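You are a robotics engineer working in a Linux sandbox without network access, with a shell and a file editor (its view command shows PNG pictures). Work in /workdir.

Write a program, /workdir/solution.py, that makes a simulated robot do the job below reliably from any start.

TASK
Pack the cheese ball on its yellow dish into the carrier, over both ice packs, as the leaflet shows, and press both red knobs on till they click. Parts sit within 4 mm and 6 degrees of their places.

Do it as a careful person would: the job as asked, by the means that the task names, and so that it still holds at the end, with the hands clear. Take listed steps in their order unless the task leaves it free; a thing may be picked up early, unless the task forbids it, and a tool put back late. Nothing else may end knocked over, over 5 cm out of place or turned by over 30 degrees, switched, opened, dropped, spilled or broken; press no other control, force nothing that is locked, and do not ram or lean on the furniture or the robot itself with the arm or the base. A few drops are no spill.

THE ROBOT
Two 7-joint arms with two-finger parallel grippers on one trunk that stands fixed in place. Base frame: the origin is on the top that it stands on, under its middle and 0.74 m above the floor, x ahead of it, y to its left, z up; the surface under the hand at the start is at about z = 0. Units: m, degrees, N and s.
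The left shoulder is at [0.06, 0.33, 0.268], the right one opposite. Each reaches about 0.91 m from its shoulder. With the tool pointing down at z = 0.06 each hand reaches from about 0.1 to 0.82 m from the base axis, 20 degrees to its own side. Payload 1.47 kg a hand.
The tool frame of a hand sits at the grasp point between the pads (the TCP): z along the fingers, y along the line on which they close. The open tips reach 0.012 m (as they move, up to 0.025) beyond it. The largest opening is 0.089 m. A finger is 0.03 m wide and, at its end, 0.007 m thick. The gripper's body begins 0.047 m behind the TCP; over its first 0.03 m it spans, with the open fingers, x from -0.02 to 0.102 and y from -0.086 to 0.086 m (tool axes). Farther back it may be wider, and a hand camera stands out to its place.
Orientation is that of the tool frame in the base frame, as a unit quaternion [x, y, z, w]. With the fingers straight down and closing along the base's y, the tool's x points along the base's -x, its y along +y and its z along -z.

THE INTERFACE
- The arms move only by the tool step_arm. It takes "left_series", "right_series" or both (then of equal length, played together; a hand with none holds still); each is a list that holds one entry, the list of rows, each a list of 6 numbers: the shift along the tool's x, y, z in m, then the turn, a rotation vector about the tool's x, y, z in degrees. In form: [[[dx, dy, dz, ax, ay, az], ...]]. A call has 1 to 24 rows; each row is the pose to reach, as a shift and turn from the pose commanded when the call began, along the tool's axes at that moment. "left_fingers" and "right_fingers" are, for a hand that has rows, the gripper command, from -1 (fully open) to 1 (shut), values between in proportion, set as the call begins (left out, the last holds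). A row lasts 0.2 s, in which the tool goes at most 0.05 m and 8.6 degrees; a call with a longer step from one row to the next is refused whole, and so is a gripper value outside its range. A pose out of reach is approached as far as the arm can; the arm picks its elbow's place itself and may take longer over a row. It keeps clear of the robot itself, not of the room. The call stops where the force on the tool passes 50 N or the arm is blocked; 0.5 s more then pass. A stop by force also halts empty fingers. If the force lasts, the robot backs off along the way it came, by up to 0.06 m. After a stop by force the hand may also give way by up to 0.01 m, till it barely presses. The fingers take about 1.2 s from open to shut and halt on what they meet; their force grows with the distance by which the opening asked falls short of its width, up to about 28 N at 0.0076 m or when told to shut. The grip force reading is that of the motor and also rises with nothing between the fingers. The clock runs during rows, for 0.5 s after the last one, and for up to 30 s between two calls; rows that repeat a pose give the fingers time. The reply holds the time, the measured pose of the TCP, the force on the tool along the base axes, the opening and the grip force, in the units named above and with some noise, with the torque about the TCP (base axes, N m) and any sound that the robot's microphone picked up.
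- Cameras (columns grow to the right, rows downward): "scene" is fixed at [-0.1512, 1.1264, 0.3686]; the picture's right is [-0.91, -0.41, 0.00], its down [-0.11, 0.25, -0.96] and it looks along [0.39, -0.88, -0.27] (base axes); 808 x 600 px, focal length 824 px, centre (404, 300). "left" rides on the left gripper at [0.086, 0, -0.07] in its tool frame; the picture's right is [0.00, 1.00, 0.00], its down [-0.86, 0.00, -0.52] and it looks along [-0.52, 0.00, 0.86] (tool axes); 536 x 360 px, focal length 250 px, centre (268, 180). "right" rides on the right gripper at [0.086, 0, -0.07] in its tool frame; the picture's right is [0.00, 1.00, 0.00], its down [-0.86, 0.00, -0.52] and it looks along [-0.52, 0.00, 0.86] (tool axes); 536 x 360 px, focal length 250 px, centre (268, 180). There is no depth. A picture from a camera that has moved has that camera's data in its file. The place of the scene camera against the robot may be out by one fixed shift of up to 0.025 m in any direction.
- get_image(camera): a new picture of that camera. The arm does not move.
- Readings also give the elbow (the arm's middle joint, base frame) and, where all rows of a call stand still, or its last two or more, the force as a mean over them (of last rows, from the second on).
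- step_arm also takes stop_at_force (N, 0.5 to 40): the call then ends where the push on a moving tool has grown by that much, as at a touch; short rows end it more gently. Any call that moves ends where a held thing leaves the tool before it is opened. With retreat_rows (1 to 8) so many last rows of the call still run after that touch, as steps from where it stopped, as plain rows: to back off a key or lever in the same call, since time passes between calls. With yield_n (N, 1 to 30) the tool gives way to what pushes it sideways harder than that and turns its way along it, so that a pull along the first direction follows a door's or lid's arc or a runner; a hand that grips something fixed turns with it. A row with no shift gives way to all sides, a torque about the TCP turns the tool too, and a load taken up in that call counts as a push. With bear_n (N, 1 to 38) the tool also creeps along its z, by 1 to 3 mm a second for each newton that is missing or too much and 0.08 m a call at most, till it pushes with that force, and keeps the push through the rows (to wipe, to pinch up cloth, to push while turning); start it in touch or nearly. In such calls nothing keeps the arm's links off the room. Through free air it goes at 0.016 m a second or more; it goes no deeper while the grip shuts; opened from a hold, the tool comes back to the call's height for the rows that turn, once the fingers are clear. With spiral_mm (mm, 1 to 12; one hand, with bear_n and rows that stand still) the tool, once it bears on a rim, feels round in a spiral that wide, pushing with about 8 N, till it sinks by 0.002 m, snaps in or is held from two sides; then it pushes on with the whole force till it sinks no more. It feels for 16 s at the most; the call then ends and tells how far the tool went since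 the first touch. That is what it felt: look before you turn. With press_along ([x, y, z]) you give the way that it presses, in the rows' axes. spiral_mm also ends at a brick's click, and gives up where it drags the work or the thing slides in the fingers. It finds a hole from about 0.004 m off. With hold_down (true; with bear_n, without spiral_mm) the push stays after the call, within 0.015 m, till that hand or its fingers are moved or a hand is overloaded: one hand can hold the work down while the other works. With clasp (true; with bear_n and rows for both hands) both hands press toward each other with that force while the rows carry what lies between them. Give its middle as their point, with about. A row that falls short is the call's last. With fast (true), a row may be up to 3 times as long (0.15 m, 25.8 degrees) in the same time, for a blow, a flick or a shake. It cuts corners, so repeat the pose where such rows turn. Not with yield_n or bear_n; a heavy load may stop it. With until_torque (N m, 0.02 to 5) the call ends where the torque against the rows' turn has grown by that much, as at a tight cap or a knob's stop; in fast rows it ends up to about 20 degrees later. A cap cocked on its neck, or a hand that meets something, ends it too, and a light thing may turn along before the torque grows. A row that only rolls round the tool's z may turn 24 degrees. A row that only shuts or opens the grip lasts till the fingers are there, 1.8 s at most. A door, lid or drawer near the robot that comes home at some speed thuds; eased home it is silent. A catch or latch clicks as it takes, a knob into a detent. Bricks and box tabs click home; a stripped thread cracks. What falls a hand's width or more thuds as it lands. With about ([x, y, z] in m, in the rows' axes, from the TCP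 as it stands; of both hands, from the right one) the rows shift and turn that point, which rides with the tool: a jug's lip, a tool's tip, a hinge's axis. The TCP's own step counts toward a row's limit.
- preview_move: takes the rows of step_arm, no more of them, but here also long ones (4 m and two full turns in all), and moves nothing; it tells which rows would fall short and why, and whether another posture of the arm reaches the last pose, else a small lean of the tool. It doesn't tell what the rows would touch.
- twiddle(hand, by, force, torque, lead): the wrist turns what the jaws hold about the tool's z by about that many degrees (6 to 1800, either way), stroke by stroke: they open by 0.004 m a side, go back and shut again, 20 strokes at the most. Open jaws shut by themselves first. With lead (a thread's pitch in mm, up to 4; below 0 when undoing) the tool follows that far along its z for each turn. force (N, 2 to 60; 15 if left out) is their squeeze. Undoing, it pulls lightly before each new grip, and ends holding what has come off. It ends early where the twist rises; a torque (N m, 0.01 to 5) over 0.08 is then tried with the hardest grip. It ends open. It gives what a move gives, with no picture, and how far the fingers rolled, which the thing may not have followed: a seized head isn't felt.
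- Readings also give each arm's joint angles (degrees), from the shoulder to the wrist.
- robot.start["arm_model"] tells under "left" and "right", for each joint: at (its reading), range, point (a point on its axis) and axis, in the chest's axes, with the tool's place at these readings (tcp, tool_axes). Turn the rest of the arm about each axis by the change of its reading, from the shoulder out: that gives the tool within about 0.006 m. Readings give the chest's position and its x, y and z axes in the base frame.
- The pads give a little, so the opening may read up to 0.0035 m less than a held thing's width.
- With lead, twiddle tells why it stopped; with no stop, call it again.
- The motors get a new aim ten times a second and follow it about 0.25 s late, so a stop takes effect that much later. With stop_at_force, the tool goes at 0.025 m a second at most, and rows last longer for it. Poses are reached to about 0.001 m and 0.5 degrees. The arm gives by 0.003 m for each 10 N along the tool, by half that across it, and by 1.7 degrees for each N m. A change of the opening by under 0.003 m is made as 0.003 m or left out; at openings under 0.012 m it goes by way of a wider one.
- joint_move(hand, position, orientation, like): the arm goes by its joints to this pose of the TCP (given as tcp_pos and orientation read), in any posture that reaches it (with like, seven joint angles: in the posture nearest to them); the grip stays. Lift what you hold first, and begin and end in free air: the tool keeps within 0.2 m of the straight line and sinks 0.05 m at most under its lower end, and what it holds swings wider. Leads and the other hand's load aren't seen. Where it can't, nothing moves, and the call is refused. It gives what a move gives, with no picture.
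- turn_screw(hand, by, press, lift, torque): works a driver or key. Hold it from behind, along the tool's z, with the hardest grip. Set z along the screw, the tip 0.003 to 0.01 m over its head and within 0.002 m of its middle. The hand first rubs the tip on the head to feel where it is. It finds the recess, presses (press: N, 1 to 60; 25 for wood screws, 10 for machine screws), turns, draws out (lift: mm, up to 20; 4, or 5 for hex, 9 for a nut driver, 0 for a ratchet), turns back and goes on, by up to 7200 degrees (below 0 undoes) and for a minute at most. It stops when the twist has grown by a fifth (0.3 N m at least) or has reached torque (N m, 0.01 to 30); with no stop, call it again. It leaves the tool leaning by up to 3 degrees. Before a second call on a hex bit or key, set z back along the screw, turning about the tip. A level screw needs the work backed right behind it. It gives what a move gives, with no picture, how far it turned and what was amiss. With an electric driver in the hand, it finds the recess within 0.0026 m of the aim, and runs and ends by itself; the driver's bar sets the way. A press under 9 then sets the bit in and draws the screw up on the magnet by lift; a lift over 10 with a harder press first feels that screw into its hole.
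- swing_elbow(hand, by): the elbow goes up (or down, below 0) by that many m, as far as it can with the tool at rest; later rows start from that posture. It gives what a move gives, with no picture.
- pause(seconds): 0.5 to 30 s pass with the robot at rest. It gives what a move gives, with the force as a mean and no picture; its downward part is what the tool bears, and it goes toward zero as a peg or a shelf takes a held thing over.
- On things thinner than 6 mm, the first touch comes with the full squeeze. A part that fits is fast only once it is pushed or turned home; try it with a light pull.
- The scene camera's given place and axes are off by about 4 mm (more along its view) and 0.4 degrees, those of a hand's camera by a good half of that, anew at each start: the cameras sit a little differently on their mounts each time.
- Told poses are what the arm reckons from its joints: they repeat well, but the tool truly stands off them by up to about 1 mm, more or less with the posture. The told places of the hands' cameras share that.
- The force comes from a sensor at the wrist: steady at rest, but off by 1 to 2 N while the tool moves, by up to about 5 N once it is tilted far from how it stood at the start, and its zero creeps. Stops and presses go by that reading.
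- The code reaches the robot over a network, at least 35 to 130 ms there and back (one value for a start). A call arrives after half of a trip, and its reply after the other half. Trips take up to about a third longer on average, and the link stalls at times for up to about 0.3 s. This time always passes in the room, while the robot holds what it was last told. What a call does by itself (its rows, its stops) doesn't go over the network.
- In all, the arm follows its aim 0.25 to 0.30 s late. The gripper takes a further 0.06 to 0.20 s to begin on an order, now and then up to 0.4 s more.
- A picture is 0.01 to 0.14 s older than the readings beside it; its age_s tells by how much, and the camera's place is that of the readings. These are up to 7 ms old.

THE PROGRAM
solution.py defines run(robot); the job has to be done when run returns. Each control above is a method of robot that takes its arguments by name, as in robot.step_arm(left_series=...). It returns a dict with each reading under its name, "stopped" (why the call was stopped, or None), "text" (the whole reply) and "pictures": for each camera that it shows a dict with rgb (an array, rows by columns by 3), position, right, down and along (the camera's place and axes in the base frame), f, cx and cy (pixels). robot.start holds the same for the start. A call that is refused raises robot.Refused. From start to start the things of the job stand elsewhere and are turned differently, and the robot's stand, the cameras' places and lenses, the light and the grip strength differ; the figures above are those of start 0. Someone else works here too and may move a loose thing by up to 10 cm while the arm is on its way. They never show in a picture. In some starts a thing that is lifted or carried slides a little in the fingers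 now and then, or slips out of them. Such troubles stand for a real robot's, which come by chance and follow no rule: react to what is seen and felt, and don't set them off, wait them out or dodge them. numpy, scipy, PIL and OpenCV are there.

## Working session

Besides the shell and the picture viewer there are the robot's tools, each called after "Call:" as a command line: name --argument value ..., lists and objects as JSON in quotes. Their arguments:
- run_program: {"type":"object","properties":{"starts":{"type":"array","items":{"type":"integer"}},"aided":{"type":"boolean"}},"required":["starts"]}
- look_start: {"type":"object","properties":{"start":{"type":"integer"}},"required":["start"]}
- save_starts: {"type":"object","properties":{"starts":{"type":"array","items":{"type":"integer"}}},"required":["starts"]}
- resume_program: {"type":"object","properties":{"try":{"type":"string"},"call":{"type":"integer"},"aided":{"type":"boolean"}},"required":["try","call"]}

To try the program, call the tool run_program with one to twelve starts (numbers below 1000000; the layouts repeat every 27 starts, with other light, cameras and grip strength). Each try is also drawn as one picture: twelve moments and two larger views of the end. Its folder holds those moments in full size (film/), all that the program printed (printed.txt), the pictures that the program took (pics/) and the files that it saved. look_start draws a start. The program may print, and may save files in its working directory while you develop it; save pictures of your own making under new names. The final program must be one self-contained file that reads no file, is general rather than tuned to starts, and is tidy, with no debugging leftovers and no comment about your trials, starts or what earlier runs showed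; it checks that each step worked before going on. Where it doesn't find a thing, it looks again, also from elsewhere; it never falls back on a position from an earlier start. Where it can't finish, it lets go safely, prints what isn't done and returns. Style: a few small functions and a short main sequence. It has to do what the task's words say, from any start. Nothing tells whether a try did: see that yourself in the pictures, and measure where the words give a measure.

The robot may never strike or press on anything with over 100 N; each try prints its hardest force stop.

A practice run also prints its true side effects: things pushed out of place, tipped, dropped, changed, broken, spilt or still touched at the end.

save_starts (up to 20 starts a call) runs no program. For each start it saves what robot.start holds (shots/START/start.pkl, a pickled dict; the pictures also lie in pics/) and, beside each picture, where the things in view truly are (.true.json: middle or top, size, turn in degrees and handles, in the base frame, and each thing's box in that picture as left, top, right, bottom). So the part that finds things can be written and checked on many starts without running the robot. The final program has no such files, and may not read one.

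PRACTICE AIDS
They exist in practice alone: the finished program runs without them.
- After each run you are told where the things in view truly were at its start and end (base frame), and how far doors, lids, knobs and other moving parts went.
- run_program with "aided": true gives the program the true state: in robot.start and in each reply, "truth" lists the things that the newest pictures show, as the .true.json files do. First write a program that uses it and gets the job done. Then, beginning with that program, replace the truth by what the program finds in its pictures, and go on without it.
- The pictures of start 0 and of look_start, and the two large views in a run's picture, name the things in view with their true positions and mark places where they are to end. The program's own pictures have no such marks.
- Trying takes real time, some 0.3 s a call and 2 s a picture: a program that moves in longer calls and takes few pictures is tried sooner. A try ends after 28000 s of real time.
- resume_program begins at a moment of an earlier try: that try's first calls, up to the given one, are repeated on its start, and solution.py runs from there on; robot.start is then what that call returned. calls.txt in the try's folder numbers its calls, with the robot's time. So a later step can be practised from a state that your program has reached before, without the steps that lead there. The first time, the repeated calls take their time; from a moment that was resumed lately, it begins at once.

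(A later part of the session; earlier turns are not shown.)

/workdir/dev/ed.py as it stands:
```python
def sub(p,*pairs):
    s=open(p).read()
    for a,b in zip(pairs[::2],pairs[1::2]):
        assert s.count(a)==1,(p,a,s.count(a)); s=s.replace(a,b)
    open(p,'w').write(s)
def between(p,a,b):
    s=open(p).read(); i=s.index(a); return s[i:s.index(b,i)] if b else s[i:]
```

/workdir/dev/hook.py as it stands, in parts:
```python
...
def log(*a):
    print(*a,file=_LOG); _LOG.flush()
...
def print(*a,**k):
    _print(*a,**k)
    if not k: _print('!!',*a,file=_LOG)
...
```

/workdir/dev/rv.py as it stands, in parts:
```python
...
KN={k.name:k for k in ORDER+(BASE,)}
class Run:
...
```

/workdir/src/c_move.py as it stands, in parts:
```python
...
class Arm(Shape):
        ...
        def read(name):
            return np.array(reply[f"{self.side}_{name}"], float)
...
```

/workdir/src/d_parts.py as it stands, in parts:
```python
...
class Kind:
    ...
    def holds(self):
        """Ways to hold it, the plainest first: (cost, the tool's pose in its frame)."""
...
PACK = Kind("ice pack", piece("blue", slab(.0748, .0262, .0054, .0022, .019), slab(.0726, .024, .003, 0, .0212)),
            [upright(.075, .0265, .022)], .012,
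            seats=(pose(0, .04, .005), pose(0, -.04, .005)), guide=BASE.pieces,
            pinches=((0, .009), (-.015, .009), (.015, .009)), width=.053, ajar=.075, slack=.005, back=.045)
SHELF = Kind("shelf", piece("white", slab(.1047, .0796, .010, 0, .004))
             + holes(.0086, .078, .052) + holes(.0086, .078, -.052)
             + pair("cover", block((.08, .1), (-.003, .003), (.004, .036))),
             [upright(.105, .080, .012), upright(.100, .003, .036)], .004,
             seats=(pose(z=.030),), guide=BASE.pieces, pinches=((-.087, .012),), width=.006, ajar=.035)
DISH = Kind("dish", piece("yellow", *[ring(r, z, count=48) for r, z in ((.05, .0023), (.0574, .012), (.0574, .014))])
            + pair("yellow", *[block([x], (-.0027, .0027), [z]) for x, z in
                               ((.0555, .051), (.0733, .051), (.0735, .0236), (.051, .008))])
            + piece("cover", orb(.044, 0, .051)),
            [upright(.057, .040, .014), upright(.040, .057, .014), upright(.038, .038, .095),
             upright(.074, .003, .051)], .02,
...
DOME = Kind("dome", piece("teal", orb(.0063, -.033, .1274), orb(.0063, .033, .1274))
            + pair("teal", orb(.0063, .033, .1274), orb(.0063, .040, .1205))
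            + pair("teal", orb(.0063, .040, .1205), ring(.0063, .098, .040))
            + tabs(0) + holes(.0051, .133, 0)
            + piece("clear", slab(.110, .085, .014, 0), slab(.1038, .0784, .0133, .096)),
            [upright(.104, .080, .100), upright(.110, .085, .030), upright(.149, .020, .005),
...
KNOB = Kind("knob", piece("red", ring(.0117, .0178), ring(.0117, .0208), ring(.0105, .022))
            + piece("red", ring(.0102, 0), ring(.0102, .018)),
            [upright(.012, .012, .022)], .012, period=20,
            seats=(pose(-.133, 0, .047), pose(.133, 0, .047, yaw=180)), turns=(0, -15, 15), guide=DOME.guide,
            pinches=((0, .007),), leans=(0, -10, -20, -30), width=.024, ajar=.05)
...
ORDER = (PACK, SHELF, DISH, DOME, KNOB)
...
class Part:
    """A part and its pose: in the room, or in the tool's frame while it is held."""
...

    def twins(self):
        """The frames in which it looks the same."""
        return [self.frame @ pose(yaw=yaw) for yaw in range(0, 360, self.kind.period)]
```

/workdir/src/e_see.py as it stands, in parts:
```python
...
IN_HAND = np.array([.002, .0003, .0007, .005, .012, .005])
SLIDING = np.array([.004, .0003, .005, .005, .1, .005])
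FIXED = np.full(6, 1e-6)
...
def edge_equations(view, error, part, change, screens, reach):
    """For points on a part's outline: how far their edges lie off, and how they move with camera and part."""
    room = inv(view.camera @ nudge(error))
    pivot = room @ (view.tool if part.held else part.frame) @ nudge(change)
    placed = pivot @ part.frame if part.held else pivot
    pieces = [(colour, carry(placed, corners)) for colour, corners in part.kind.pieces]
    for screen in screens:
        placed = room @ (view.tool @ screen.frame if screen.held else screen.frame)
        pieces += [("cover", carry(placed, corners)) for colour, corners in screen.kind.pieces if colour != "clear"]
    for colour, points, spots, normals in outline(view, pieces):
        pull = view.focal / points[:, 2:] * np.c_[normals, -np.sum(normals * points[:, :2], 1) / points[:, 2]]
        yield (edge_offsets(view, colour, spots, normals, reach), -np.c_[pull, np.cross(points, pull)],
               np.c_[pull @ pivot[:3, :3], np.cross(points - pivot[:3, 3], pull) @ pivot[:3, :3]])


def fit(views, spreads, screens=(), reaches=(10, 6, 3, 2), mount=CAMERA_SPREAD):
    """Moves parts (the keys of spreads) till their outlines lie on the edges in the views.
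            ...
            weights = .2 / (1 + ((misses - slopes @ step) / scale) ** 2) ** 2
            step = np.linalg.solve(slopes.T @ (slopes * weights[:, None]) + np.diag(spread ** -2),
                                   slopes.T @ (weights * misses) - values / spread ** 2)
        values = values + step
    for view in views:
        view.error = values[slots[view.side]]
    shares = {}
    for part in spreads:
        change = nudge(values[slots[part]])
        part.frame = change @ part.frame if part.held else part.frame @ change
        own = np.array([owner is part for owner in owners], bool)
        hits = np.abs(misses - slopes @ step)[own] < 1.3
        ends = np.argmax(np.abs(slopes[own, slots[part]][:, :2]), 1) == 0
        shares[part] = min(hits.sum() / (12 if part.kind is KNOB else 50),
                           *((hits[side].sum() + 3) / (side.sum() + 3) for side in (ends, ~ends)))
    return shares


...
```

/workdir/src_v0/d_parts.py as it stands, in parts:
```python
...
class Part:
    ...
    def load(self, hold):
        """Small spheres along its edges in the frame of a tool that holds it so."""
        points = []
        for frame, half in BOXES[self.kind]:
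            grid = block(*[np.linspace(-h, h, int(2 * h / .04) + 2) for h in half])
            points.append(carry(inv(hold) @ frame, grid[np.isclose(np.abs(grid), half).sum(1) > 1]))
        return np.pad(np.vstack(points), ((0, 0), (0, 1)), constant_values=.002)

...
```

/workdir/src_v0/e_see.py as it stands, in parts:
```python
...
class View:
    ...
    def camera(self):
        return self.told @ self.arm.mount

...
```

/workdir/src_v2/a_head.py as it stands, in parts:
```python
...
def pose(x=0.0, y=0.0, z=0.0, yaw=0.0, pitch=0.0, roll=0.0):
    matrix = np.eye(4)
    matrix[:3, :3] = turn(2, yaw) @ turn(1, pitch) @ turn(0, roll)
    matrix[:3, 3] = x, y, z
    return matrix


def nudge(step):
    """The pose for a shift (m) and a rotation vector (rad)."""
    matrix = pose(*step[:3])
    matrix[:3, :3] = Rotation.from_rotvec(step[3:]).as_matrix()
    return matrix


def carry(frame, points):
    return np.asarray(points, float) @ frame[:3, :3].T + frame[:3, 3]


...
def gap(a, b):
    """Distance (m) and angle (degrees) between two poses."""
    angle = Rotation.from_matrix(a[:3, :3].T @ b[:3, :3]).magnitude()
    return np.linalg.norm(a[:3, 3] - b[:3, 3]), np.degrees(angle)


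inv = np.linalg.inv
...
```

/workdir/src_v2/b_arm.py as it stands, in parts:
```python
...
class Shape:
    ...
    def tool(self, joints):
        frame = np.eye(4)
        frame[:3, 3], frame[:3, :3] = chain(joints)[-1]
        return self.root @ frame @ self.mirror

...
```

View /workdir/dev/m.png

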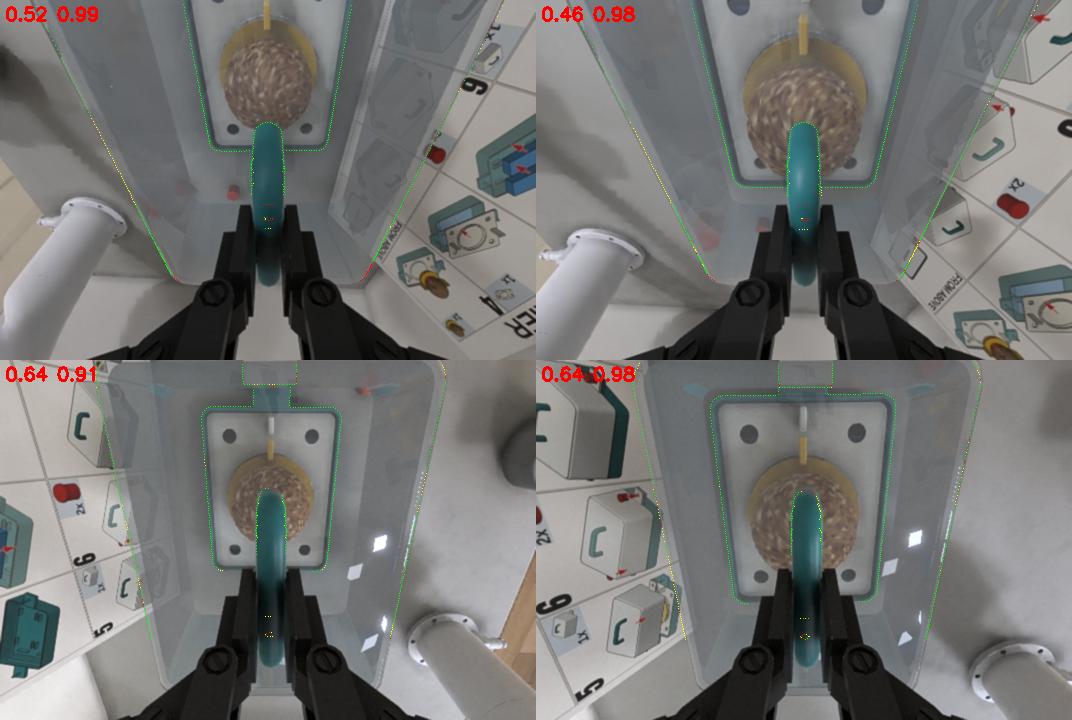

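```bash
cd /workdir && python3 - <<'E'
import sys; sys.path.insert(0,'dev')
from ed import *
sub('src/d_parts.py',
'''    def twins(self):''','''    def pivot(self):
        """The frame in which it is thought to move: its own, but about the TCP while it is held."""
        return pose(*-self.frame[:3, 3]) @ self.frame if self.held else self.frame

    def twins(self):''')
sub('src/e_see.py',
'''    pivot = room @ (view.tool if part.held else part.frame) @ nudge(change)
    placed = pivot @ part.frame if part.held else pivot
''','''    pivot = room @ (view.tool if part.held else pose()) @ part.pivot() @ nudge(change)
    placed = pivot @ inv(part.pivot()) @ part.frame
''',
'''        change = nudge(values[slots[part]])
        part.frame = change @ part.frame if part.held else part.frame @ change
''','''        part.frame = part.pivot() @ nudge(values[slots[part]]) @ inv(part.pivot()) @ part.frame
''',
'SLIDING = np.array([.004, .0003, .005, .005, .1, .005])','SLIDING = np.array([.0015, .0003, .006, .005, .08, .005])')
E
cat > dev/sl.py <<'E'
exec(open('dev/rv.py').read())
import glob
MID={'ice pack':.011,'shelf':.018,'dish':.047,'dome':.068,'knob':.011}
TN={'base':'carrier base','ice pack':'ice pack','shelf':'carrier shelf','dish':'cheese ball dish','dome':'carrier dome','knob':'locking knob'}
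def slidecases(pat):
    out=[]
    for name in sorted(glob.glob(pat)):
        R=Run(name[5:]); cnt={}
        for s in pickle.load(open(name+'/slides.pkl','rb')):
            cnt[s['first']]=cnt.get(s['first'],0)+1
            if cnt[s['first']]>2: continue
            kind=KN[s['kind']]; V=[R.view(s['first']),R.view(s['shot'])]; T=[]
            for v,i in zip(V,(s['first'],s['shot'])):
                c=carry(v.tool@s['gripped'],(0,0,MID[kind.name])); ts=[t for t in R.shots[i]['truth'] if t['name']==TN[kind.name]]
                if ts: t=min(ts,key=lambda t:np.linalg.norm(c-t['centre'])); T.append(carry(inv(v.tool),t['centre']))
            # nominal hold: the pick's last fit
            f=max((f for f in R.fits if f['shots'][-1]<s['first']),key=lambda f:f['shots'][-1]); g=s['gripped']
            hold=min((inv(h) for _,h in kind.holds()),key=lambda h:gap(h,g)[0]*500+gap(h,g)[1])
            if len(T)==2: out.append(dict(name=name[9:],shot=s['shot'],kind=kind,V=V,hold=hold,true=T[1]-T[0]))
    return out
def evalslide(C,grip,track,show=2.0):
    for kind in ORDER:
        E=[];bad=[]
        for c in C:
            if c['kind'] is not kind: continue
            p=Part(kind,c['hold'].copy(),True); ref=grip(c['V'][0],p); g=p.frame; track(c['V'][1],p,ref)
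            H=c['hold'][:3,:3]; m=(0,0,MID[kind.name]); d=1000*(carry(p.frame,m)-carry(g,m))@H; t=1000*c['true']@H; E.append(d-t)
            if np.abs(d-t)[[0,2]].max()>show: bad.append((c['name'][5:],c['shot'],t[[0,2]].round(0).tolist(),d[[0,2]].round(0).tolist(),round(gap(g,p.frame)[1])))
        E=np.array(E); print(kind.name,len(E),'mean',E.mean(0).round(1),'sd',E.std(0).round(1),bad)
E
cat > /tmp/a.py <<'E'
exec(open('dev/sl.py').read())
C=slidecases('runs/013_start*')
def frozen(view,error):
    view=copy.copy(view); view.camera=view.camera@nudge(error); return view
def grip(view,p):
    fit([view],{p:IN_HAND},(),(16,8,4,2)); e=view.error
    q=Part(p.kind,p.frame,True); sh=fit([frozen(view,e)],{q:SLIDING},(),(4,3,2),FIXED)[q]
    return e,q.frame,p.frame,sh
def track(view,p,ref):
    e,seen,g,clarity=ref; view=frozen(view,e); shares={}
    for z,swing in itertools.product((0,-.008),(0,) if p.kind is KNOB else (0,-7,7,-15,15,-25,25)):
        q=Part(p.kind,seen,True); q.frame=q.pivot()@pose(z=z,pitch=swing)@inv(q.pivot())@seen
        shares[q]=fit([view],{q:SLIDING},(),(12,8,4,2),FIXED)[q]-(.1 if z or swing else 0)
        if shares[q]>.8*clarity: break
    q=max(shares,key=shares.get); p.frame=q.frame@inv(seen)@g
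evalslide(C,grip,track)
E
python3 /tmp/a.py
```

```text
ice pack 45 mean [ 0.2  0.1 -0. ] sd [0.8 0.7 0.5] []
shelf 22 mean [-2.6  0.1  0.1] sd [0.8 0.9 0.6] [('110', 28, [-0.0, 0.0], [-3.0, -0.0], 0), ('110', 37, [-1.0, 0.0], [-3.0, -1.0], 0), ('110', 38, [-0.0, 0.0], [-4.0, -1.0], 0), ('119', 27, [1.0, 0.0], [-3.0, -0.0], 0), ('119', 28, [1.0, -0.0], [-3.0, -0.0], 0), ('121', 47, [0.0, -10.0], [-3.0, -10.0], 6), ('121', 48, [-0.0, -10.0], [-3.0, -9.0], 6), ('122', 27, [-1.0, -13.0], [-3.0, -12.0], 7), ('122', 28, [-1.0, -13.0], [-4.0, -12.0], 7), ('123', 27, [0.0, 0.0], [-3.0, 0.0], 0), ('123', 28, [0.0, 1.0], [-3.0, 0.0], 0), ('125', 28, [-0.0, -1.0], [-3.0, 0.0], 0), ('126', 27, [0.0, 0.0], [-3.0, -0.0], 0), ('126', 28, [1.0, -0.0], [-4.0, -0.0], 0), ('127', 28, [-1.0, -1.0], [-3.0, 0.0], 0)]
dish 20 mean [-0.   0.1 -0.3] sd [0.6 0.7 0.6] []
dome 22 mean [ 0.   0.  -0.4] sd [0.9 0.7 0.9] [('120', 60, [-1.0, 0.0], [2.0, -0.0], 1)]
knob 67 mean [-0. -0.  0.] sd [1.  0.6 0.8] [('120', 93, [-2.0, 0.0], [0.0, -3.0], 0), ('121', 122, [-4.0, -5.0], [-2.0, -7.0], 3), ('121', 123, [-5.0, -6.0], [-2.0, -8.0], 2), ('122', 99, [-2.0, 1.0], [-0.0, -1.0], 0)]
```

```bash
cd /workdir && cat > /tmp/a.py <<'E'
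exec(open('dev/sl.py').read())
C=[c for c in slidecases('runs/013_start*') if c['kind'] is not SHELF]
ORDER=(PACK,DISH,DOME,KNOB)
def grip(view,p):
    fit([view],{p:IN_HAND},(),(16,8,4,2)); return view.error,p.frame
def track(view,p,ref):
    e,g=ref; view=copy.copy(view); view.camera=view.camera@nudge(e); shares={}
    for z,swing in itertools.product((0,-.008),(0,) if p.kind is KNOB else (0,-7,7,-15,15,-25,25)):
        q=Part(p.kind,g,True); q.frame=q.pivot()@pose(z=z,pitch=swing)@inv(q.pivot())@g
        shares[q]=fit([view],{q:SLIDING},(),(12,8,4,2),FIXED)[q]-(.1 if z or swing else 0)
    q=max(shares,key=shares.get); p.frame=q.frame; S.setdefault(p.kind.name,[]).append(shares[q])
S={}
evalslide(C,grip,track); print({k:np.sort(v)[:3].round(2) for k,v in S.items()})
E
python3 /tmp/a.py
```

```text
ice pack 45 mean [ 0.2  0.1 -0. ] sd [0.8 0.7 0.5] []
dish 20 mean [-0.   0.1 -0.3] sd [0.7 0.7 0.8] []
dome 22 mean [ 0.1  0.  -0.5] sd [0.9 0.6 0.8] [('120', 60, [-1.0, 0.0], [2.0, 0.0], 1)]
knob 67 mean [-0.1 -0.   0.1] sd [1.  0.6 0.9] [('120', 93, [-2.0, 0.0], [0.0, -3.0], 0), ('121', 122, [-4.0, -5.0], [-2.0, -7.0], 3), ('121', 123, [-5.0, -6.0], [-1.0, -8.0], 2), ('122', 99, [-2.0, 1.0], [-0.0, -1.0], 0), ('124', 62, [-2.0, -1.0], [0.0, -1.0], 1)]
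{'ice pack': array([0.5 , 0.63, 0.68]), 'dish': array([0.83, 0.88, 0.96]), 'dome': array([0.46, 0.46, 0.47]), 'knob': array([0.26, 0.26, 0.29])}
```

```bash
cd /workdir && cat > dev/moved.py <<'E'
import glob,re,pickle,sys,numpy as np
for name in sorted(sum([glob.glob(p) for p in sys.argv[1:]],[])):
    L=open(f'{name}/log.txt').read().split('\n'); S,_=pickle.load(open(f'{name}/shots.pkl','rb')); cur={}; k=None; n=0
    for l in L:
        m=re.match(r'(\d+) ',l)
        if m: n=int(m[1]); cur[n]=k
        if '=====' in l: k=l.split()[1]
    known={}
    for s in S:
        for t in s['truth'] or ():
            if t['name'].startswith('micro'): continue
            old=known.setdefault(t['name'],[]); c=np.array(t['centre'])
            d=min((np.linalg.norm(c-o) for o in old),default=9)
            if d>.012:
                if s['n']>14 and cur[s['n']] not in t['name'].split() and d<9: print(name[5:],'call',s['n'],'working on',cur[s['n']],'moved',t['name'],round(d,3))
            old.append(c)
E
python3 dev/moved.py 'runs/012*' 'runs/013*' 'runs/011*' 2>&1 | grep -v 013_start120 | head -20
```

```text
012_start6 call 254 working on knob moved carrier base 0.024
012_start6 call 254 working on knob moved ice pack 0.024
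012_start6 call 254 working on knob moved ice pack 0.022
012_start6 call 254 working on knob moved carrier shelf 0.023
012_start6 call 254 working on knob moved cheese ball dish 0.023
012_start6 call 254 working on knob moved carrier dome 0.023
```

```bash
cd /workdir && wc -l src/*.py && cat src/a_head.py src/b_arm.py
```

```text
   69 src/a_head.py
  149 src/b_arm.py
  173 src/c_move.py
  151 src/d_parts.py
  241 src/e_see.py
  130 src/f_cell.py
  263 src/g_job.py
 1176 total
"""Packs the cheese ball carrier: two ice packs, shelf, dish, dome and two knobs."""
import copy
import heapq
import itertools
from dataclasses import dataclass, replace

import cv2
import numpy as np
from scipy.ndimage import maximum_filter1d
from scipy.spatial.transform import Rotation


class Trouble(Exception):
    """A step did not work out."""


# ---------------------------------------------------------------- poses

def turn(axis, degrees):
    """Rotation matrices about a coordinate axis, for any array of angles."""
    angle = np.radians(degrees)
    i, j = (axis + 1) % 3, (axis + 2) % 3
    matrix = np.zeros(np.shape(angle) + (3, 3))
    matrix[..., axis, axis] = 1
    matrix[..., i, i] = matrix[..., j, j] = np.cos(angle)
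    matrix[..., j, i] = np.sin(angle)
    matrix[..., i, j] = -np.sin(angle)
    return matrix


def pose(x=0.0, y=0.0, z=0.0, yaw=0.0, pitch=0.0, roll=0.0):
    matrix = np.eye(4)
    matrix[:3, :3] = turn(2, yaw) @ turn(1, pitch) @ turn(0, roll)
    matrix[:3, 3] = x, y, z
    return matrix


def nudge(step):
    """The pose for a shift (m) and a rotation vector (rad)."""
    matrix = pose(*step[:3])
    matrix[:3, :3] = Rotation.from_rotvec(step[3:]).as_matrix()
    return matrix


def carry(frame, points):
    return np.asarray(points, float) @ frame[:3, :3].T + frame[:3, 3]


def raised(frame, height):
    return pose(z=height) @ frame


def yaw_of(frame):
    return np.degrees(np.arctan2(frame[1, 0], frame[0, 0]))


def wrap(degrees, period=360.0):
    return (degrees + period / 2) % period - period / 2


def gap(a, b):
    """Distance (m) and angle (degrees) between two poses."""
    angle = Rotation.from_matrix(a[:3, :3].T @ b[:3, :3]).magnitude()
    return np.linalg.norm(a[:3, 3] - b[:3, 3]), np.degrees(angle)


inv = np.linalg.inv
DOWN = pose(pitch=180)


# ---------------------------------------------------------------- the arm's shape

# The right arm's chain; the left arm is its mirror image.
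LINKS = np.array([[0, 0, 0], [0, 0, 0], [0, 0, 0], [.0525, 0, .293], [-.0775, 0, .3425],
                  [0, 0, 0], [-.076, 0, .247]])
# The joints are kept within these angles, where the arm is not twisted round itself.
LOW = np.array([-130, -75, -110, 23, -85, 2, -175])
HIGH = np.array([140, 90, 110, 181, 85, 170, 175])
PARKED = np.array([80, 8, -80, 50, 0, 128, 0.0])
WIDE_OPEN = .089
# How far the links from the upper arm to the hand may stand off the posture that was asked for.
SWAY = (.005, .02, .02, .01, .005, 0)
# Capsules round the links: joint frame, one end, other end, radius.
HULL = [(0, (0, 0, -.25), (0, 0, 0), .047), (0, (0, 0, 0), (0, .09, 0), .05),
        (1, (0, .09, 0), (0, .085, .11), .048), (1, (0, .085, .11), (0, 0, .12), .048),
        (2, (0, 0, .12), (0, 0, .2), .048), (2, (0, 0, .2), (.0525, 0, .293), .046),
        (2, (.0525, 0, .293), (.0525, -.08, .293), .046),
        (3, (0, -.08, 0), (-.0775, -.07, .08), .042), (3, (-.0775, -.07, .08), (-.0775, 0, .09), .042),
        (3, (-.0775, 0, .09), (-.0775, 0, .19), .042),
        (4, (0, 0, -.15), (0, -.06, -.07), .033), (4, (0, -.06, -.07), (0, -.06, 0), .035),
        (5, (0, -.04, 0), (0, .025, 0), .041), (5, (0, 0, 0), (-.076, 0, 0), .041),
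        (5, (-.076, 0, 0), (-.076, 0, .09), .041),
        (6, (0, -.015, -.125), (0, .015, -.125), .039), (6, (0, -.025, -.092), (0, .025, -.092), .03),
        (6, (.04, 0, -.105), (.086, 0, -.07), .012), (6, (.087, -.004, -.07), (.087, .004, -.07), .019)]


def beads(start, end, radius):
    """A capsule as a row of spheres: x, y, z, radius."""
    count = int(np.ceil(np.linalg.norm(np.subtract(end, start)) / (.8 * radius))) + 1
    return np.linspace([*start, radius], [*end, radius], count)


def tip_reach(opening):
    """How far the fingertips reach beyond the TCP at this opening."""
    return np.sqrt(.055 ** 2 - (opening / 2 - .009) ** 2) - .030


def chain(joints):
    """Origins and axes of the seven joint frames, seen from the shoulder; the last is the tool."""
    place, axes, frames = np.zeros(3), np.eye(3), []
    for j, link in enumerate(LINKS):
        place = place + axes @ link
        axes = axes @ turn(1 if j % 2 else 2, joints[..., j] + 180 * (j == 6))
        frames.append((place, axes))
    return frames


def solve(tool, rolls):
    """Joint angles [roll, branch, 7] for a tool pose seen from the shoulder; NaN if there are none."""
    rolls = np.asarray(rolls, float)
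    hand = tool[:3, :3] @ turn(2, -rolls - 180)
    wrist = tool[:3, 3] - hand @ LINKS[6]
    upper, fore = LINKS[3], LINKS[4]
    bend = (np.sum(wrist ** 2, 1) - upper @ upper - fore @ fore) / (
        2 * np.linalg.norm(upper) * np.linalg.norm(fore))
    found = []
    with np.errstate(invalid="ignore"):
        q4 = np.degrees(np.arccos(bend) + np.arctan(upper[0] / upper[2]) - np.arctan(fore[0] / fore[2]))
        in_fore = turn(1, -q4) @ upper + fore
        in_hand = np.einsum("nij,ni->nj", hand, wrist)
        swing = np.arccos(in_fore[:, 2] / np.hypot(in_hand[:, 0], in_hand[:, 2]))
    for sign in (1, -1):
        q6 = np.degrees(sign * swing - np.arctan2(in_hand[:, 0], in_hand[:, 2]))
        bent = np.einsum("nij,nj->ni", turn(1, q6), in_hand)
        q5 = np.degrees(np.arctan2(0, in_fore[:, 0]) - np.arctan2(bent[:, 1], bent[:, 0]))
        m = hand @ turn(1, -q6) @ turn(2, -q5) @ turn(1, -q4)
        q1, q3 = np.degrees([np.arctan2(m[:, 1, 2], m[:, 0, 2]), np.arctan2(m[:, 2, 1], -m[:, 2, 0])])
        q2 = np.degrees(np.arccos(np.clip(m[:, 2, 2], -1, 1)))
        found += [[q1, q2, q3, q4, q5, q6, rolls], [q1 + 180, -q2, q3 + 180, q4, q5, q6, rolls]]
    joints = wrap(np.transpose(found, (2, 0, 1)))
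    joints[~np.all((joints > LOW + 4) & (joints < HIGH - 4), axis=2)] = np.nan
    return joints


def strain(joints):
    """How awkward postures are: twisted, nearly stretched or folded, or close to a joint's end."""
    room = np.minimum(joints - LOW, HIGH - joints)
    return (np.sum(np.maximum(0, 1 - room / 25) ** 2, -1) + np.maximum(0, 1 - (joints[..., 3] - 23) / 30) ** 2
            + np.sum((joints[..., [0, 2, 4]] / [250, 130, 180]) ** 2, -1))


def box_distance(points, boxes):
    """Distance of each point from the nearest of the boxes (pose, half sizes)."""
    nearest = np.full(points.shape[:-1], np.inf)
    for frame, half in boxes:
        out = np.abs((points - frame[:3, 3]) @ frame[:3, :3]) - half
        inside = np.minimum(out.max(-1), 0)
        nearest = np.minimum(nearest, np.sqrt(np.sum(np.maximum(out, 0) ** 2, -1)) + inside)
    return nearest


def sphere_distance(a, b):
    """Least distance between two sets of spheres [..., n, 4] and [..., m, 4]."""
    pa, pb = a[..., :3], np.swapaxes(b[..., :3], -1, -2)
    square = np.sum(pa ** 2, -1)[..., None] + np.sum(pb ** 2, -2)[..., None, :] - 2 * pa @ pb
    return (np.sqrt(np.maximum(square, 0)) - a[..., 3:] - b[..., None, :, 3]).min((-1, -2))


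class Shape:
    """Kinematics and collision spheres of one arm."""

    def __init__(self, side, shoulder):
        self.mirror = np.diag([1.0, 1.0 if side == "right" else -1.0, 1.0, 1.0])
        self.root = pose(*shoulder) @ self.mirror
        self.hull = [np.vstack([beads(*c[1:]) for c in HULL if c[0] == j]) for j in range(7)]

    def tool(self, joints):
        frame = np.eye(4)
        frame[:3, 3], frame[:3, :3] = chain(joints)[-1]
        return self.root @ frame @ self.mirror

    def postures(self, tool, rolls):
        return solve(inv(self.root) @ tool @ self.mirror, rolls)

    def nearest(self, tool, like):
        """The posture for a tool pose that is closest to a given one, or None."""
        joints = self.postures(tool, like[6] + np.arange(-40, 41, 2)).reshape(-1, 7)
        away = np.linalg.norm(joints - like, axis=1)
        return None if np.isnan(away).all() else joints[np.nanargmin(away)]

    def spheres(self, joints, opening=WIDE_OPEN, load=()):
        """Spheres in the room for each joint frame, and last for the fingers and their load."""
        side, tip = opening / 2, tip_reach(opening)
        knuckles = beads((0, -side - .022, -.067), (0, side + .022, -.067), .02)
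        fingers = [beads((x, s * (side + .004), tip - .008), (x, s * (side + .012), -.04), .008)
                   for x in (-.008, .008) for s in (1, -1)]
        local = [*self.hull[:6], np.vstack([self.hull[6], knuckles]),
                 np.vstack([*fingers, np.reshape(load, (-1, 4))]) @ self.mirror]
        frames = chain(joints)
        groups = []
        for (place, axes), balls in zip(frames + frames[-1:], local):
            centres = carry(self.root, place[..., None, :] + balls[:, :3] @ np.swapaxes(axes, -1, -2))
            radii = np.broadcast_to(balls[:, 3:], centres.shape[:-1] + (1,))
            groups.append(np.concatenate([centres, radii], -1))
        return groups

    def clearance(self, joints, space, opening=WIDE_OPEN, load=()):
        """Least distance of the arm in these postures [n, 7] from itself and its surroundings."""
        groups = self.spheres(joints, opening, load)
        limb, hand = np.concatenate(groups[1:7], 1), groups[7]
        sway = np.concatenate([np.full(group.shape[1], SWAY[j]) for j, group in enumerate(groups[1:7])])
        limb_gap = box_distance(limb[..., :3], space["solid"] + space["work"]) - limb[..., 3] - sway
        hand_gap = box_distance(hand[..., :3], space["solid"]) - hand[..., 3]
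        return np.min([limb_gap.min(1), hand_gap.min(1),
                       sphere_distance(np.concatenate(groups[1:], 1), space["robot"]),
                       sphere_distance(np.concatenate(groups[4:], 1), np.concatenate(groups[:3], 1)),
                       sphere_distance(np.concatenate(groups[6:], 1), np.concatenate(groups[3:5], 1))], 0)
```

```bash
cd /workdir && cat src/c_move.py src/d_parts.py
```

```text
# ---------------------------------------------------------------- moving

CRUISE = .175       # the hand and its load cross the table above this height
ROLLS = np.arange(-170, 171, 5.0)


def shortest(nodes, passable, verdicts):
    """The shortest chain of nodes from the first to the second; links are tested only when needed."""
    def length(i, j):
        return np.linalg.norm(nodes[i] - nodes[j])
    queue, done = [(0.0, 0.0, [0])], set()
    while queue:
        _, cost, path = heapq.heappop(queue)
        link, last = tuple(path[-2:]), path[-1]
        if last in done:
            continue
        if len(link) == 2 and link not in verdicts:
            verdicts[link] = passable(nodes[link[0]], nodes[last])
        if not verdicts.get(link, True):
            continue
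        if last == 1:
            return [nodes[i] for i in path]
        done.add(last)
        for other in set(range(len(nodes))) - done:
            total = cost + length(last, other) + 20
            heapq.heappush(queue, (total + length(other, 1), total, path + [other]))
    return None


class Arm(Shape):
    """One arm: its latest readings, its plans and its moves."""

    def __init__(self, robot, side):
        chest = robot.start["chest position"]
        super().__init__(side, np.add(chest, robot.start["arm_model"][side]["point"][0]))
        self.robot, self.side, self.held, self.heard = robot, side, None, ""
        self.note(robot.start)

    def note(self, reply):
        def read(name):
            return np.array(reply[f"{self.side}_{name}"], float)
        self.at = pose(*read("tcp_pos"))
        self.at[:3, :3] = Rotation.from_quat(read("orientation")).as_matrix()
        self.joints, self.opening = read("joint angles"), float(read("gripper_width"))
        self.heard += str(reply.get("heard", ""))
        if self.held and self.opening < self.held.kind.width - .004:
            lost, self.held = self.held, None
            raise Trouble(f"the {lost.kind.name} slipped out of the fingers")
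        return reply.get("stopped")

    @property
    def load(self):
        return self.held.kind.beads(self.held.frame) if self.held else ()

    def look(self):
        return View(self.robot.get_image(camera=self.side)["pictures"][self.side], self)

    def step(self, rows, opening=None, **options):
        options[f"{self.side}_series"] = [np.asarray(rows, float).tolist()]
        if opening is not None:
            options[f"{self.side}_fingers"] = float(np.clip(1 - 2 * opening / WIDE_OPEN, -1, 1))
        return self.note(self.robot.step_arm(**options))

    def glide(self, *targets, stride=.012, **options):
        """Goes straight through these poses; returns why it was stopped, if it was."""
        rows = [np.zeros(6)]
        for target in targets:
            way = inv(self.at) @ target
            row = np.r_[way[:3, 3], Rotation.from_matrix(way[:3, :3]).as_rotvec(degrees=True)]
            count = np.linalg.norm((row - rows[-1]) / ([stride] * 3 + [4] * 3))
            rows += list(np.linspace(rows[-1], row, min(int(count) + 1, 25 - len(rows) - len(targets)) + 1)[1:])
        return self.step(rows[1:] + rows[-1:], **options)

    def set_fingers(self, opening):
        self.step(np.zeros((2, 6)), opening)

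    def top_of(self, tool, load=()):
        """The pose above this one from which the hand can cross the table."""
        balls = np.vstack([[0, 0, .02, .015], np.reshape(load, (-1, 4))])
        rise = CRUISE - np.min(carry(tool, balls[:, :3])[:, 2] - balls[:, 3])
        if rise < .005:
            return tool
        top = raised(tool, rise)
        out = carry(top, (0, 0, -.247)) - self.root[:3, 3]
        reach = np.hypot(*out[:2])
        limit = .076 + np.sqrt(max(.625 ** 2 - out[2] ** 2, 0))
        top[:2, 3] -= out[:2] / reach * max(0, reach - limit)
        return top

    def station(self, tools, space, opening=WIDE_OPEN, load=()):
        """The best run of postures through poses that lie one above the other: (cost, postures)."""
        runs = [self.postures(tools[0], ROLLS)]
        for tool in tools[1:]:
            options = self.postures(tool, ROLLS)
            jump = np.nan_to_num(np.abs(options[:, None] - runs[-1][:, :, None]).max(-1), nan=999)
            chosen = np.take_along_axis(options, jump.argmin(-1)[..., None], 1)
            runs.append(np.where(jump.min(-1)[..., None] < 50, chosen, np.nan))
        runs = np.stack(runs, 2).reshape(-1, len(tools), 7)
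        runs = runs[~np.isnan(runs).any((1, 2))]
        if not len(runs):
            return np.inf, None
        runs = runs[np.argsort(strain(runs).max(1))[:40]]
        clear = self.clearance(runs.reshape(-1, 7), space, opening, load).reshape(len(runs), -1).min(1)
        cost = np.where(clear > .003, strain(runs).max(1) + 3 * np.maximum(0, 1 - clear / .035) ** 2, np.inf)
        return cost.min(), runs[cost.argmin()]

    def waypoint(self, like, level, dice):
        """A random high posture near a given one; a held part stays as level as it is in the pose level."""
        like = like + dice.normal(0, 15, 7)
        tool = self.tool(like)
        place = pose(*tool[:2, 3], np.clip(tool[2, 3] + dice.uniform(0, .1), .25, .6), yaw_of(tool))
        tilt = pose(yaw=-yaw_of(level)) @ level if self.held else pose(roll=180)
        place[:3, :3] = place[:3, :3] @ tilt[:3, :3]
        return self.nearest(place, like)

    def route(self, start, goal, space):
        """Postures that lead from one high posture to another, by way of random ones where needed."""
        space = dict(space, solid=space["solid"] + [box((-9, 9), (-9, 9), (-1, CRUISE - .045))])
        ends, load, level = np.array([start, goal]), self.load, self.tool(start)
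        tight = self.clearance(ends, space, self.opening, load) - .004

        def tilt(line):
            upright = (self.mirror @ self.held.frame)[:3, 2]
            return np.degrees(np.arccos(np.clip(chain(line)[-1][1][:, 2] @ upright, -1, 1)))

        def passable(a, b):
            line = np.linspace(a, b, int(np.abs(b - a).max() / 3) + 2)
            if self.held and tilt(line).max() > tilt(ends).max() + 35:
                return False
            needed = np.min(tight + margin / 40 * np.abs(line[:, None] - ends).max(2), 1)
            return np.all(self.clearance(line, space, self.opening, load) > np.minimum(needed, margin))

        dice, nodes = np.random.default_rng(0), [start, goal]
        for margin in (.02, .01, 0):
            verdicts = {}
            for _ in range(4):
                path = shortest(nodes, passable, verdicts)
                if path:
                    return path
                more = [self.waypoint(start + share * (goal - start), level, dice) for share in dice.random(20)]
                nodes += [node for node in more if node is not None and passable(node, node)]
        raise Trouble(f"there is no free way for the {self.side} arm")

    def turn_to(self, joints):
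        tool = self.tool(joints)
        try:
            return self.note(self.robot.joint_move(
                hand=self.side, position=tool[:3, 3].tolist(), like=joints.tolist(),
                orientation=Rotation.from_matrix(tool[:3, :3]).as_quat().tolist()))
        except self.robot.Refused as refusal:
            raise Trouble(f"the {self.side} arm refused a move: {refusal}") from None

    def swing(self, goal):
        """Goes to a posture by the joints, in pieces short enough to keep to the planned line."""
        way = np.abs(goal - self.joints)
        if way.max() < 1 or (way.max() < 12 and gap(self.at, self.tool(goal))[0] < .003):
            return
        for joints in np.linspace(self.joints, goal, int(np.max(way / ([60] * 6 + [120]))) + 2)[1:]:
            before = self.joints
            stopped = self.turn_to(joints)
            if stopped:
                self.turn_to(before)
                raise Trouble(f"the {self.side} arm was {stopped}")

    def travel(self, postures, space):
        """Rises, crosses the table to the first of these postures and goes on through the others."""
        top = self.top_of(self.at, self.load)
        top = self.joints if top is self.at else self.nearest(top, self.joints)
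        if top is None:
            raise Trouble(f"the {self.side} arm cannot rise")
        for joints in self.route(top, postures[0], space) + list(postures[1:]):
            self.swing(joints)


# ---------------------------------------------------------------- the parts

def ring(radius, z, x=0.0, y=0.0, count=24):
    angle = np.linspace(0, 2 * np.pi, count, endpoint=False)
    return np.c_[x + radius * np.cos(angle), y + radius * np.sin(angle), np.full(count, z)]


def slab(half_x, half_y, corner, *heights):
    """Level rectangles with rounded corners, one at each height."""
    return np.vstack([ring(corner, z, sx * (half_x - corner), sy * (half_y - corner), 20)
                      for z in heights for sx in (1, -1) for sy in (1, -1)])


def orb(radius, x, z):
    return np.vstack([ring(radius * np.cos(a), z + radius * np.sin(a), x, count=20)
                      for a in np.linspace(-1.4, 1.4, 11)])


def block(xs, ys, zs):
    return np.array(list(itertools.product(xs, ys, zs)), float)


def piece(colour, *corners):
    return [(colour, np.vstack(corners))]


def pair(colour, *corners):
    """A piece and its twin half a turn away."""
    return [(colour, np.vstack(corners) * (s, s, 1)) for s in (1, -1)]


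def box(xs, ys, zs):
    """A box between these bounds as (pose, half sizes)."""
    low, high = np.transpose([xs, ys, zs])
    return pose(*(low + high) / 2), (high - low) / 2


def upright(half_x, half_y, top, bottom=0.0):
    return box((-half_x, half_x), (-half_y, half_y), (bottom, top))


@dataclass(eq=False)
class Kind:
    """What a part is like. Its frame lies under its middle, with x along its length."""
    name: str
    pieces: list            # convex pieces whose outlines can be seen: (colour, corners)
    boxes: list             # what to keep clear of
    level: float            # height at which its outline is looked for
    period: int = 180       # the turn after which it looks the same
    seats: tuple = ()       # its places in the base's frame
    turns: tuple = (0, 180)     # the ways round in which it is put there
    guide: list = None      # the pieces by which the base is followed while it is put there
    pinches: tuple = ()     # places for the fingertips: (x, height)
    leans: tuple = (0, -10, 10, -20, 20, -30, 30, 40)       # of the hand, about the line on which it closes
    width: float = 0.0      # between the fingers
    ajar: float = 0.0       # the opening with which it is approached
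    slack: float = .016     # how far the fingers open to let it go
    lift: float = .06       # how far it goes straight up or down
    back: float = 0.0       # how far the hand draws back over the seat to bring the base's end into view

    def holds(self):
        """Ways to hold it, the plainest first: (cost, the tool's pose in its frame)."""
        ways = []
        for (x, height), lean in itertools.product(self.pinches, self.leans):
            tips = pose(x, 0, height + .015 * abs(np.sin(np.radians(lean)))) @ DOWN @ pose(pitch=lean)
            cost = abs(lean) / 25 + 10 * abs(x - self.pinches[0][0])
            ways.append((cost, tips @ pose(z=-tip_reach(self.width))))
        return sorted(ways, key=lambda way: way[0])

    def beads(self, frame):
        """Small spheres along its edges when it stands in this frame."""
        points = []
        for middle, half in self.boxes:
            grid = block(*[np.linspace(-h, h, int(2 * h / .04) + 2) for h in half])
            points.append(carry(frame @ middle, grid[np.isclose(np.abs(grid), half).sum(1) > 1]))
        return np.pad(np.vstack(points), ((0, 0), (0, 1)), constant_values=.002)


def tub(colour):
    return (piece(colour, slab(.110, .085, .014, .0405, .0057), slab(.106, .080, .010, 0))
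            + pair(colour, block((.108, .1487), (-.0217, .0217), (.035, .0405))))


def holes(radius, x, y):
    return pair("hole", ring(radius, 0, x, y), ring(radius, .004, x, y))


def tabs(z):
    return pair("white", block((.110, .149), (-.0203, .0203), (z, z + .004)))


PINS = pair("teal", ring(.0038, .0445, .133), orb(.0038, .133, .0572))
BASE = Kind("base", tub("teal") + PINS,
            [upright(.110, .085, .041), upright(.149, .022, .041, .034), upright(.138, .005, .061, .04)], .03)
PACK = Kind("ice pack", piece("blue", slab(.0748, .0262, .0054, .0022, .019), slab(.0726, .024, .003, 0, .0212)),
            [upright(.075, .0265, .022)], .012,
            seats=(pose(0, .04, .005), pose(0, -.04, .005)), guide=BASE.pieces,
            pinches=((0, .009), (-.015, .009), (.015, .009)), width=.053, ajar=.075, slack=.005, back=.045)
SHELF = Kind("shelf", piece("white", slab(.1047, .0796, .010, 0, .004))
             + holes(.0086, .078, .052) + holes(.0086, .078, -.052)
             + pair("cover", block((.08, .1), (-.003, .003), (.004, .036))),
             [upright(.105, .080, .012), upright(.100, .003, .036)], .004,
             seats=(pose(z=.030),), guide=BASE.pieces, pinches=((-.087, .012),), width=.006, ajar=.035)
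DISH = Kind("dish", piece("yellow", *[ring(r, z, count=48) for r, z in ((.05, .0023), (.0574, .012), (.0574, .014))])
            + pair("yellow", *[block([x], (-.0027, .0027), [z]) for x, z in
                               ((.0555, .051), (.0733, .051), (.0735, .0236), (.051, .008))])
            + piece("cover", orb(.044, 0, .051)),
            [upright(.057, .040, .014), upright(.040, .057, .014), upright(.038, .038, .095),
             upright(.074, .003, .051)], .02,
            seats=(pose(z=.034),), guide=BASE.pieces,
            pinches=((-.0645, .028),), leans=(0, -10, -20, -30), width=.006, ajar=.035)
DOME = Kind("dome", piece("teal", orb(.0063, -.033, .1274), orb(.0063, .033, .1274))
            + pair("teal", orb(.0063, .033, .1274), orb(.0063, .040, .1205))
            + pair("teal", orb(.0063, .040, .1205), ring(.0063, .098, .040))
            + tabs(0) + holes(.0051, .133, 0)
            + piece("clear", slab(.110, .085, .014, 0), slab(.1038, .0784, .0133, .096)),
            [upright(.104, .080, .100), upright(.110, .085, .030), upright(.149, .020, .005),
             upright(.046, .006, .137)], .122,
            seats=(pose(z=.0405),), guide=tub("misty") + PINS,
            pinches=((0, .116),), width=.013, ajar=.045, lift=.11)
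KNOB = Kind("knob", piece("red", ring(.0117, .0178), ring(.0117, .0208), ring(.0105, .022))
            + piece("red", ring(.0102, 0), ring(.0102, .018)),
            [upright(.012, .012, .022)], .012, period=20,
            seats=(pose(-.133, 0, .047), pose(.133, 0, .047, yaw=180)), turns=(0, -15, 15), guide=DOME.guide,
            pinches=((0, .007),), leans=(0, -10, -20, -30), width=.024, ajar=.05)
LEAFLET = Kind("leaflet", piece("white", *[block([.57 * z], (-.21, .21), [z]) for z in (0, .04, .265)]),
               [(pose(.0755, 0, .133, pitch=29.7), np.array([.004, .215, .155]))], 0.0, period=360)
CLOSED = replace(BASE, level=.1625,
                 pieces=[(colour, corners + (0, 0, .0405)) for colour, corners in DOME.pieces] + tub("misty"))
ORDER = (PACK, SHELF, DISH, DOME, KNOB)


@dataclass(eq=False)
class Part:
    """A part and its pose: in the room, or in the tool's frame while it is held."""
    kind: Kind
    frame: np.ndarray
    held: bool = False

    def boxes(self):
        return [(self.frame @ frame, half) for frame, half in self.kind.boxes]

    def pivot(self):
        """The frame in which it is thought to move: its own, but about the TCP while it is held."""
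        return pose(*-self.frame[:3, 3]) @ self.frame if self.held else self.frame

    def twins(self):
        """The frames in which it looks the same."""
        return [self.frame @ pose(yaw=yaw) for yaw in range(0, 360, self.kind.period)]
```

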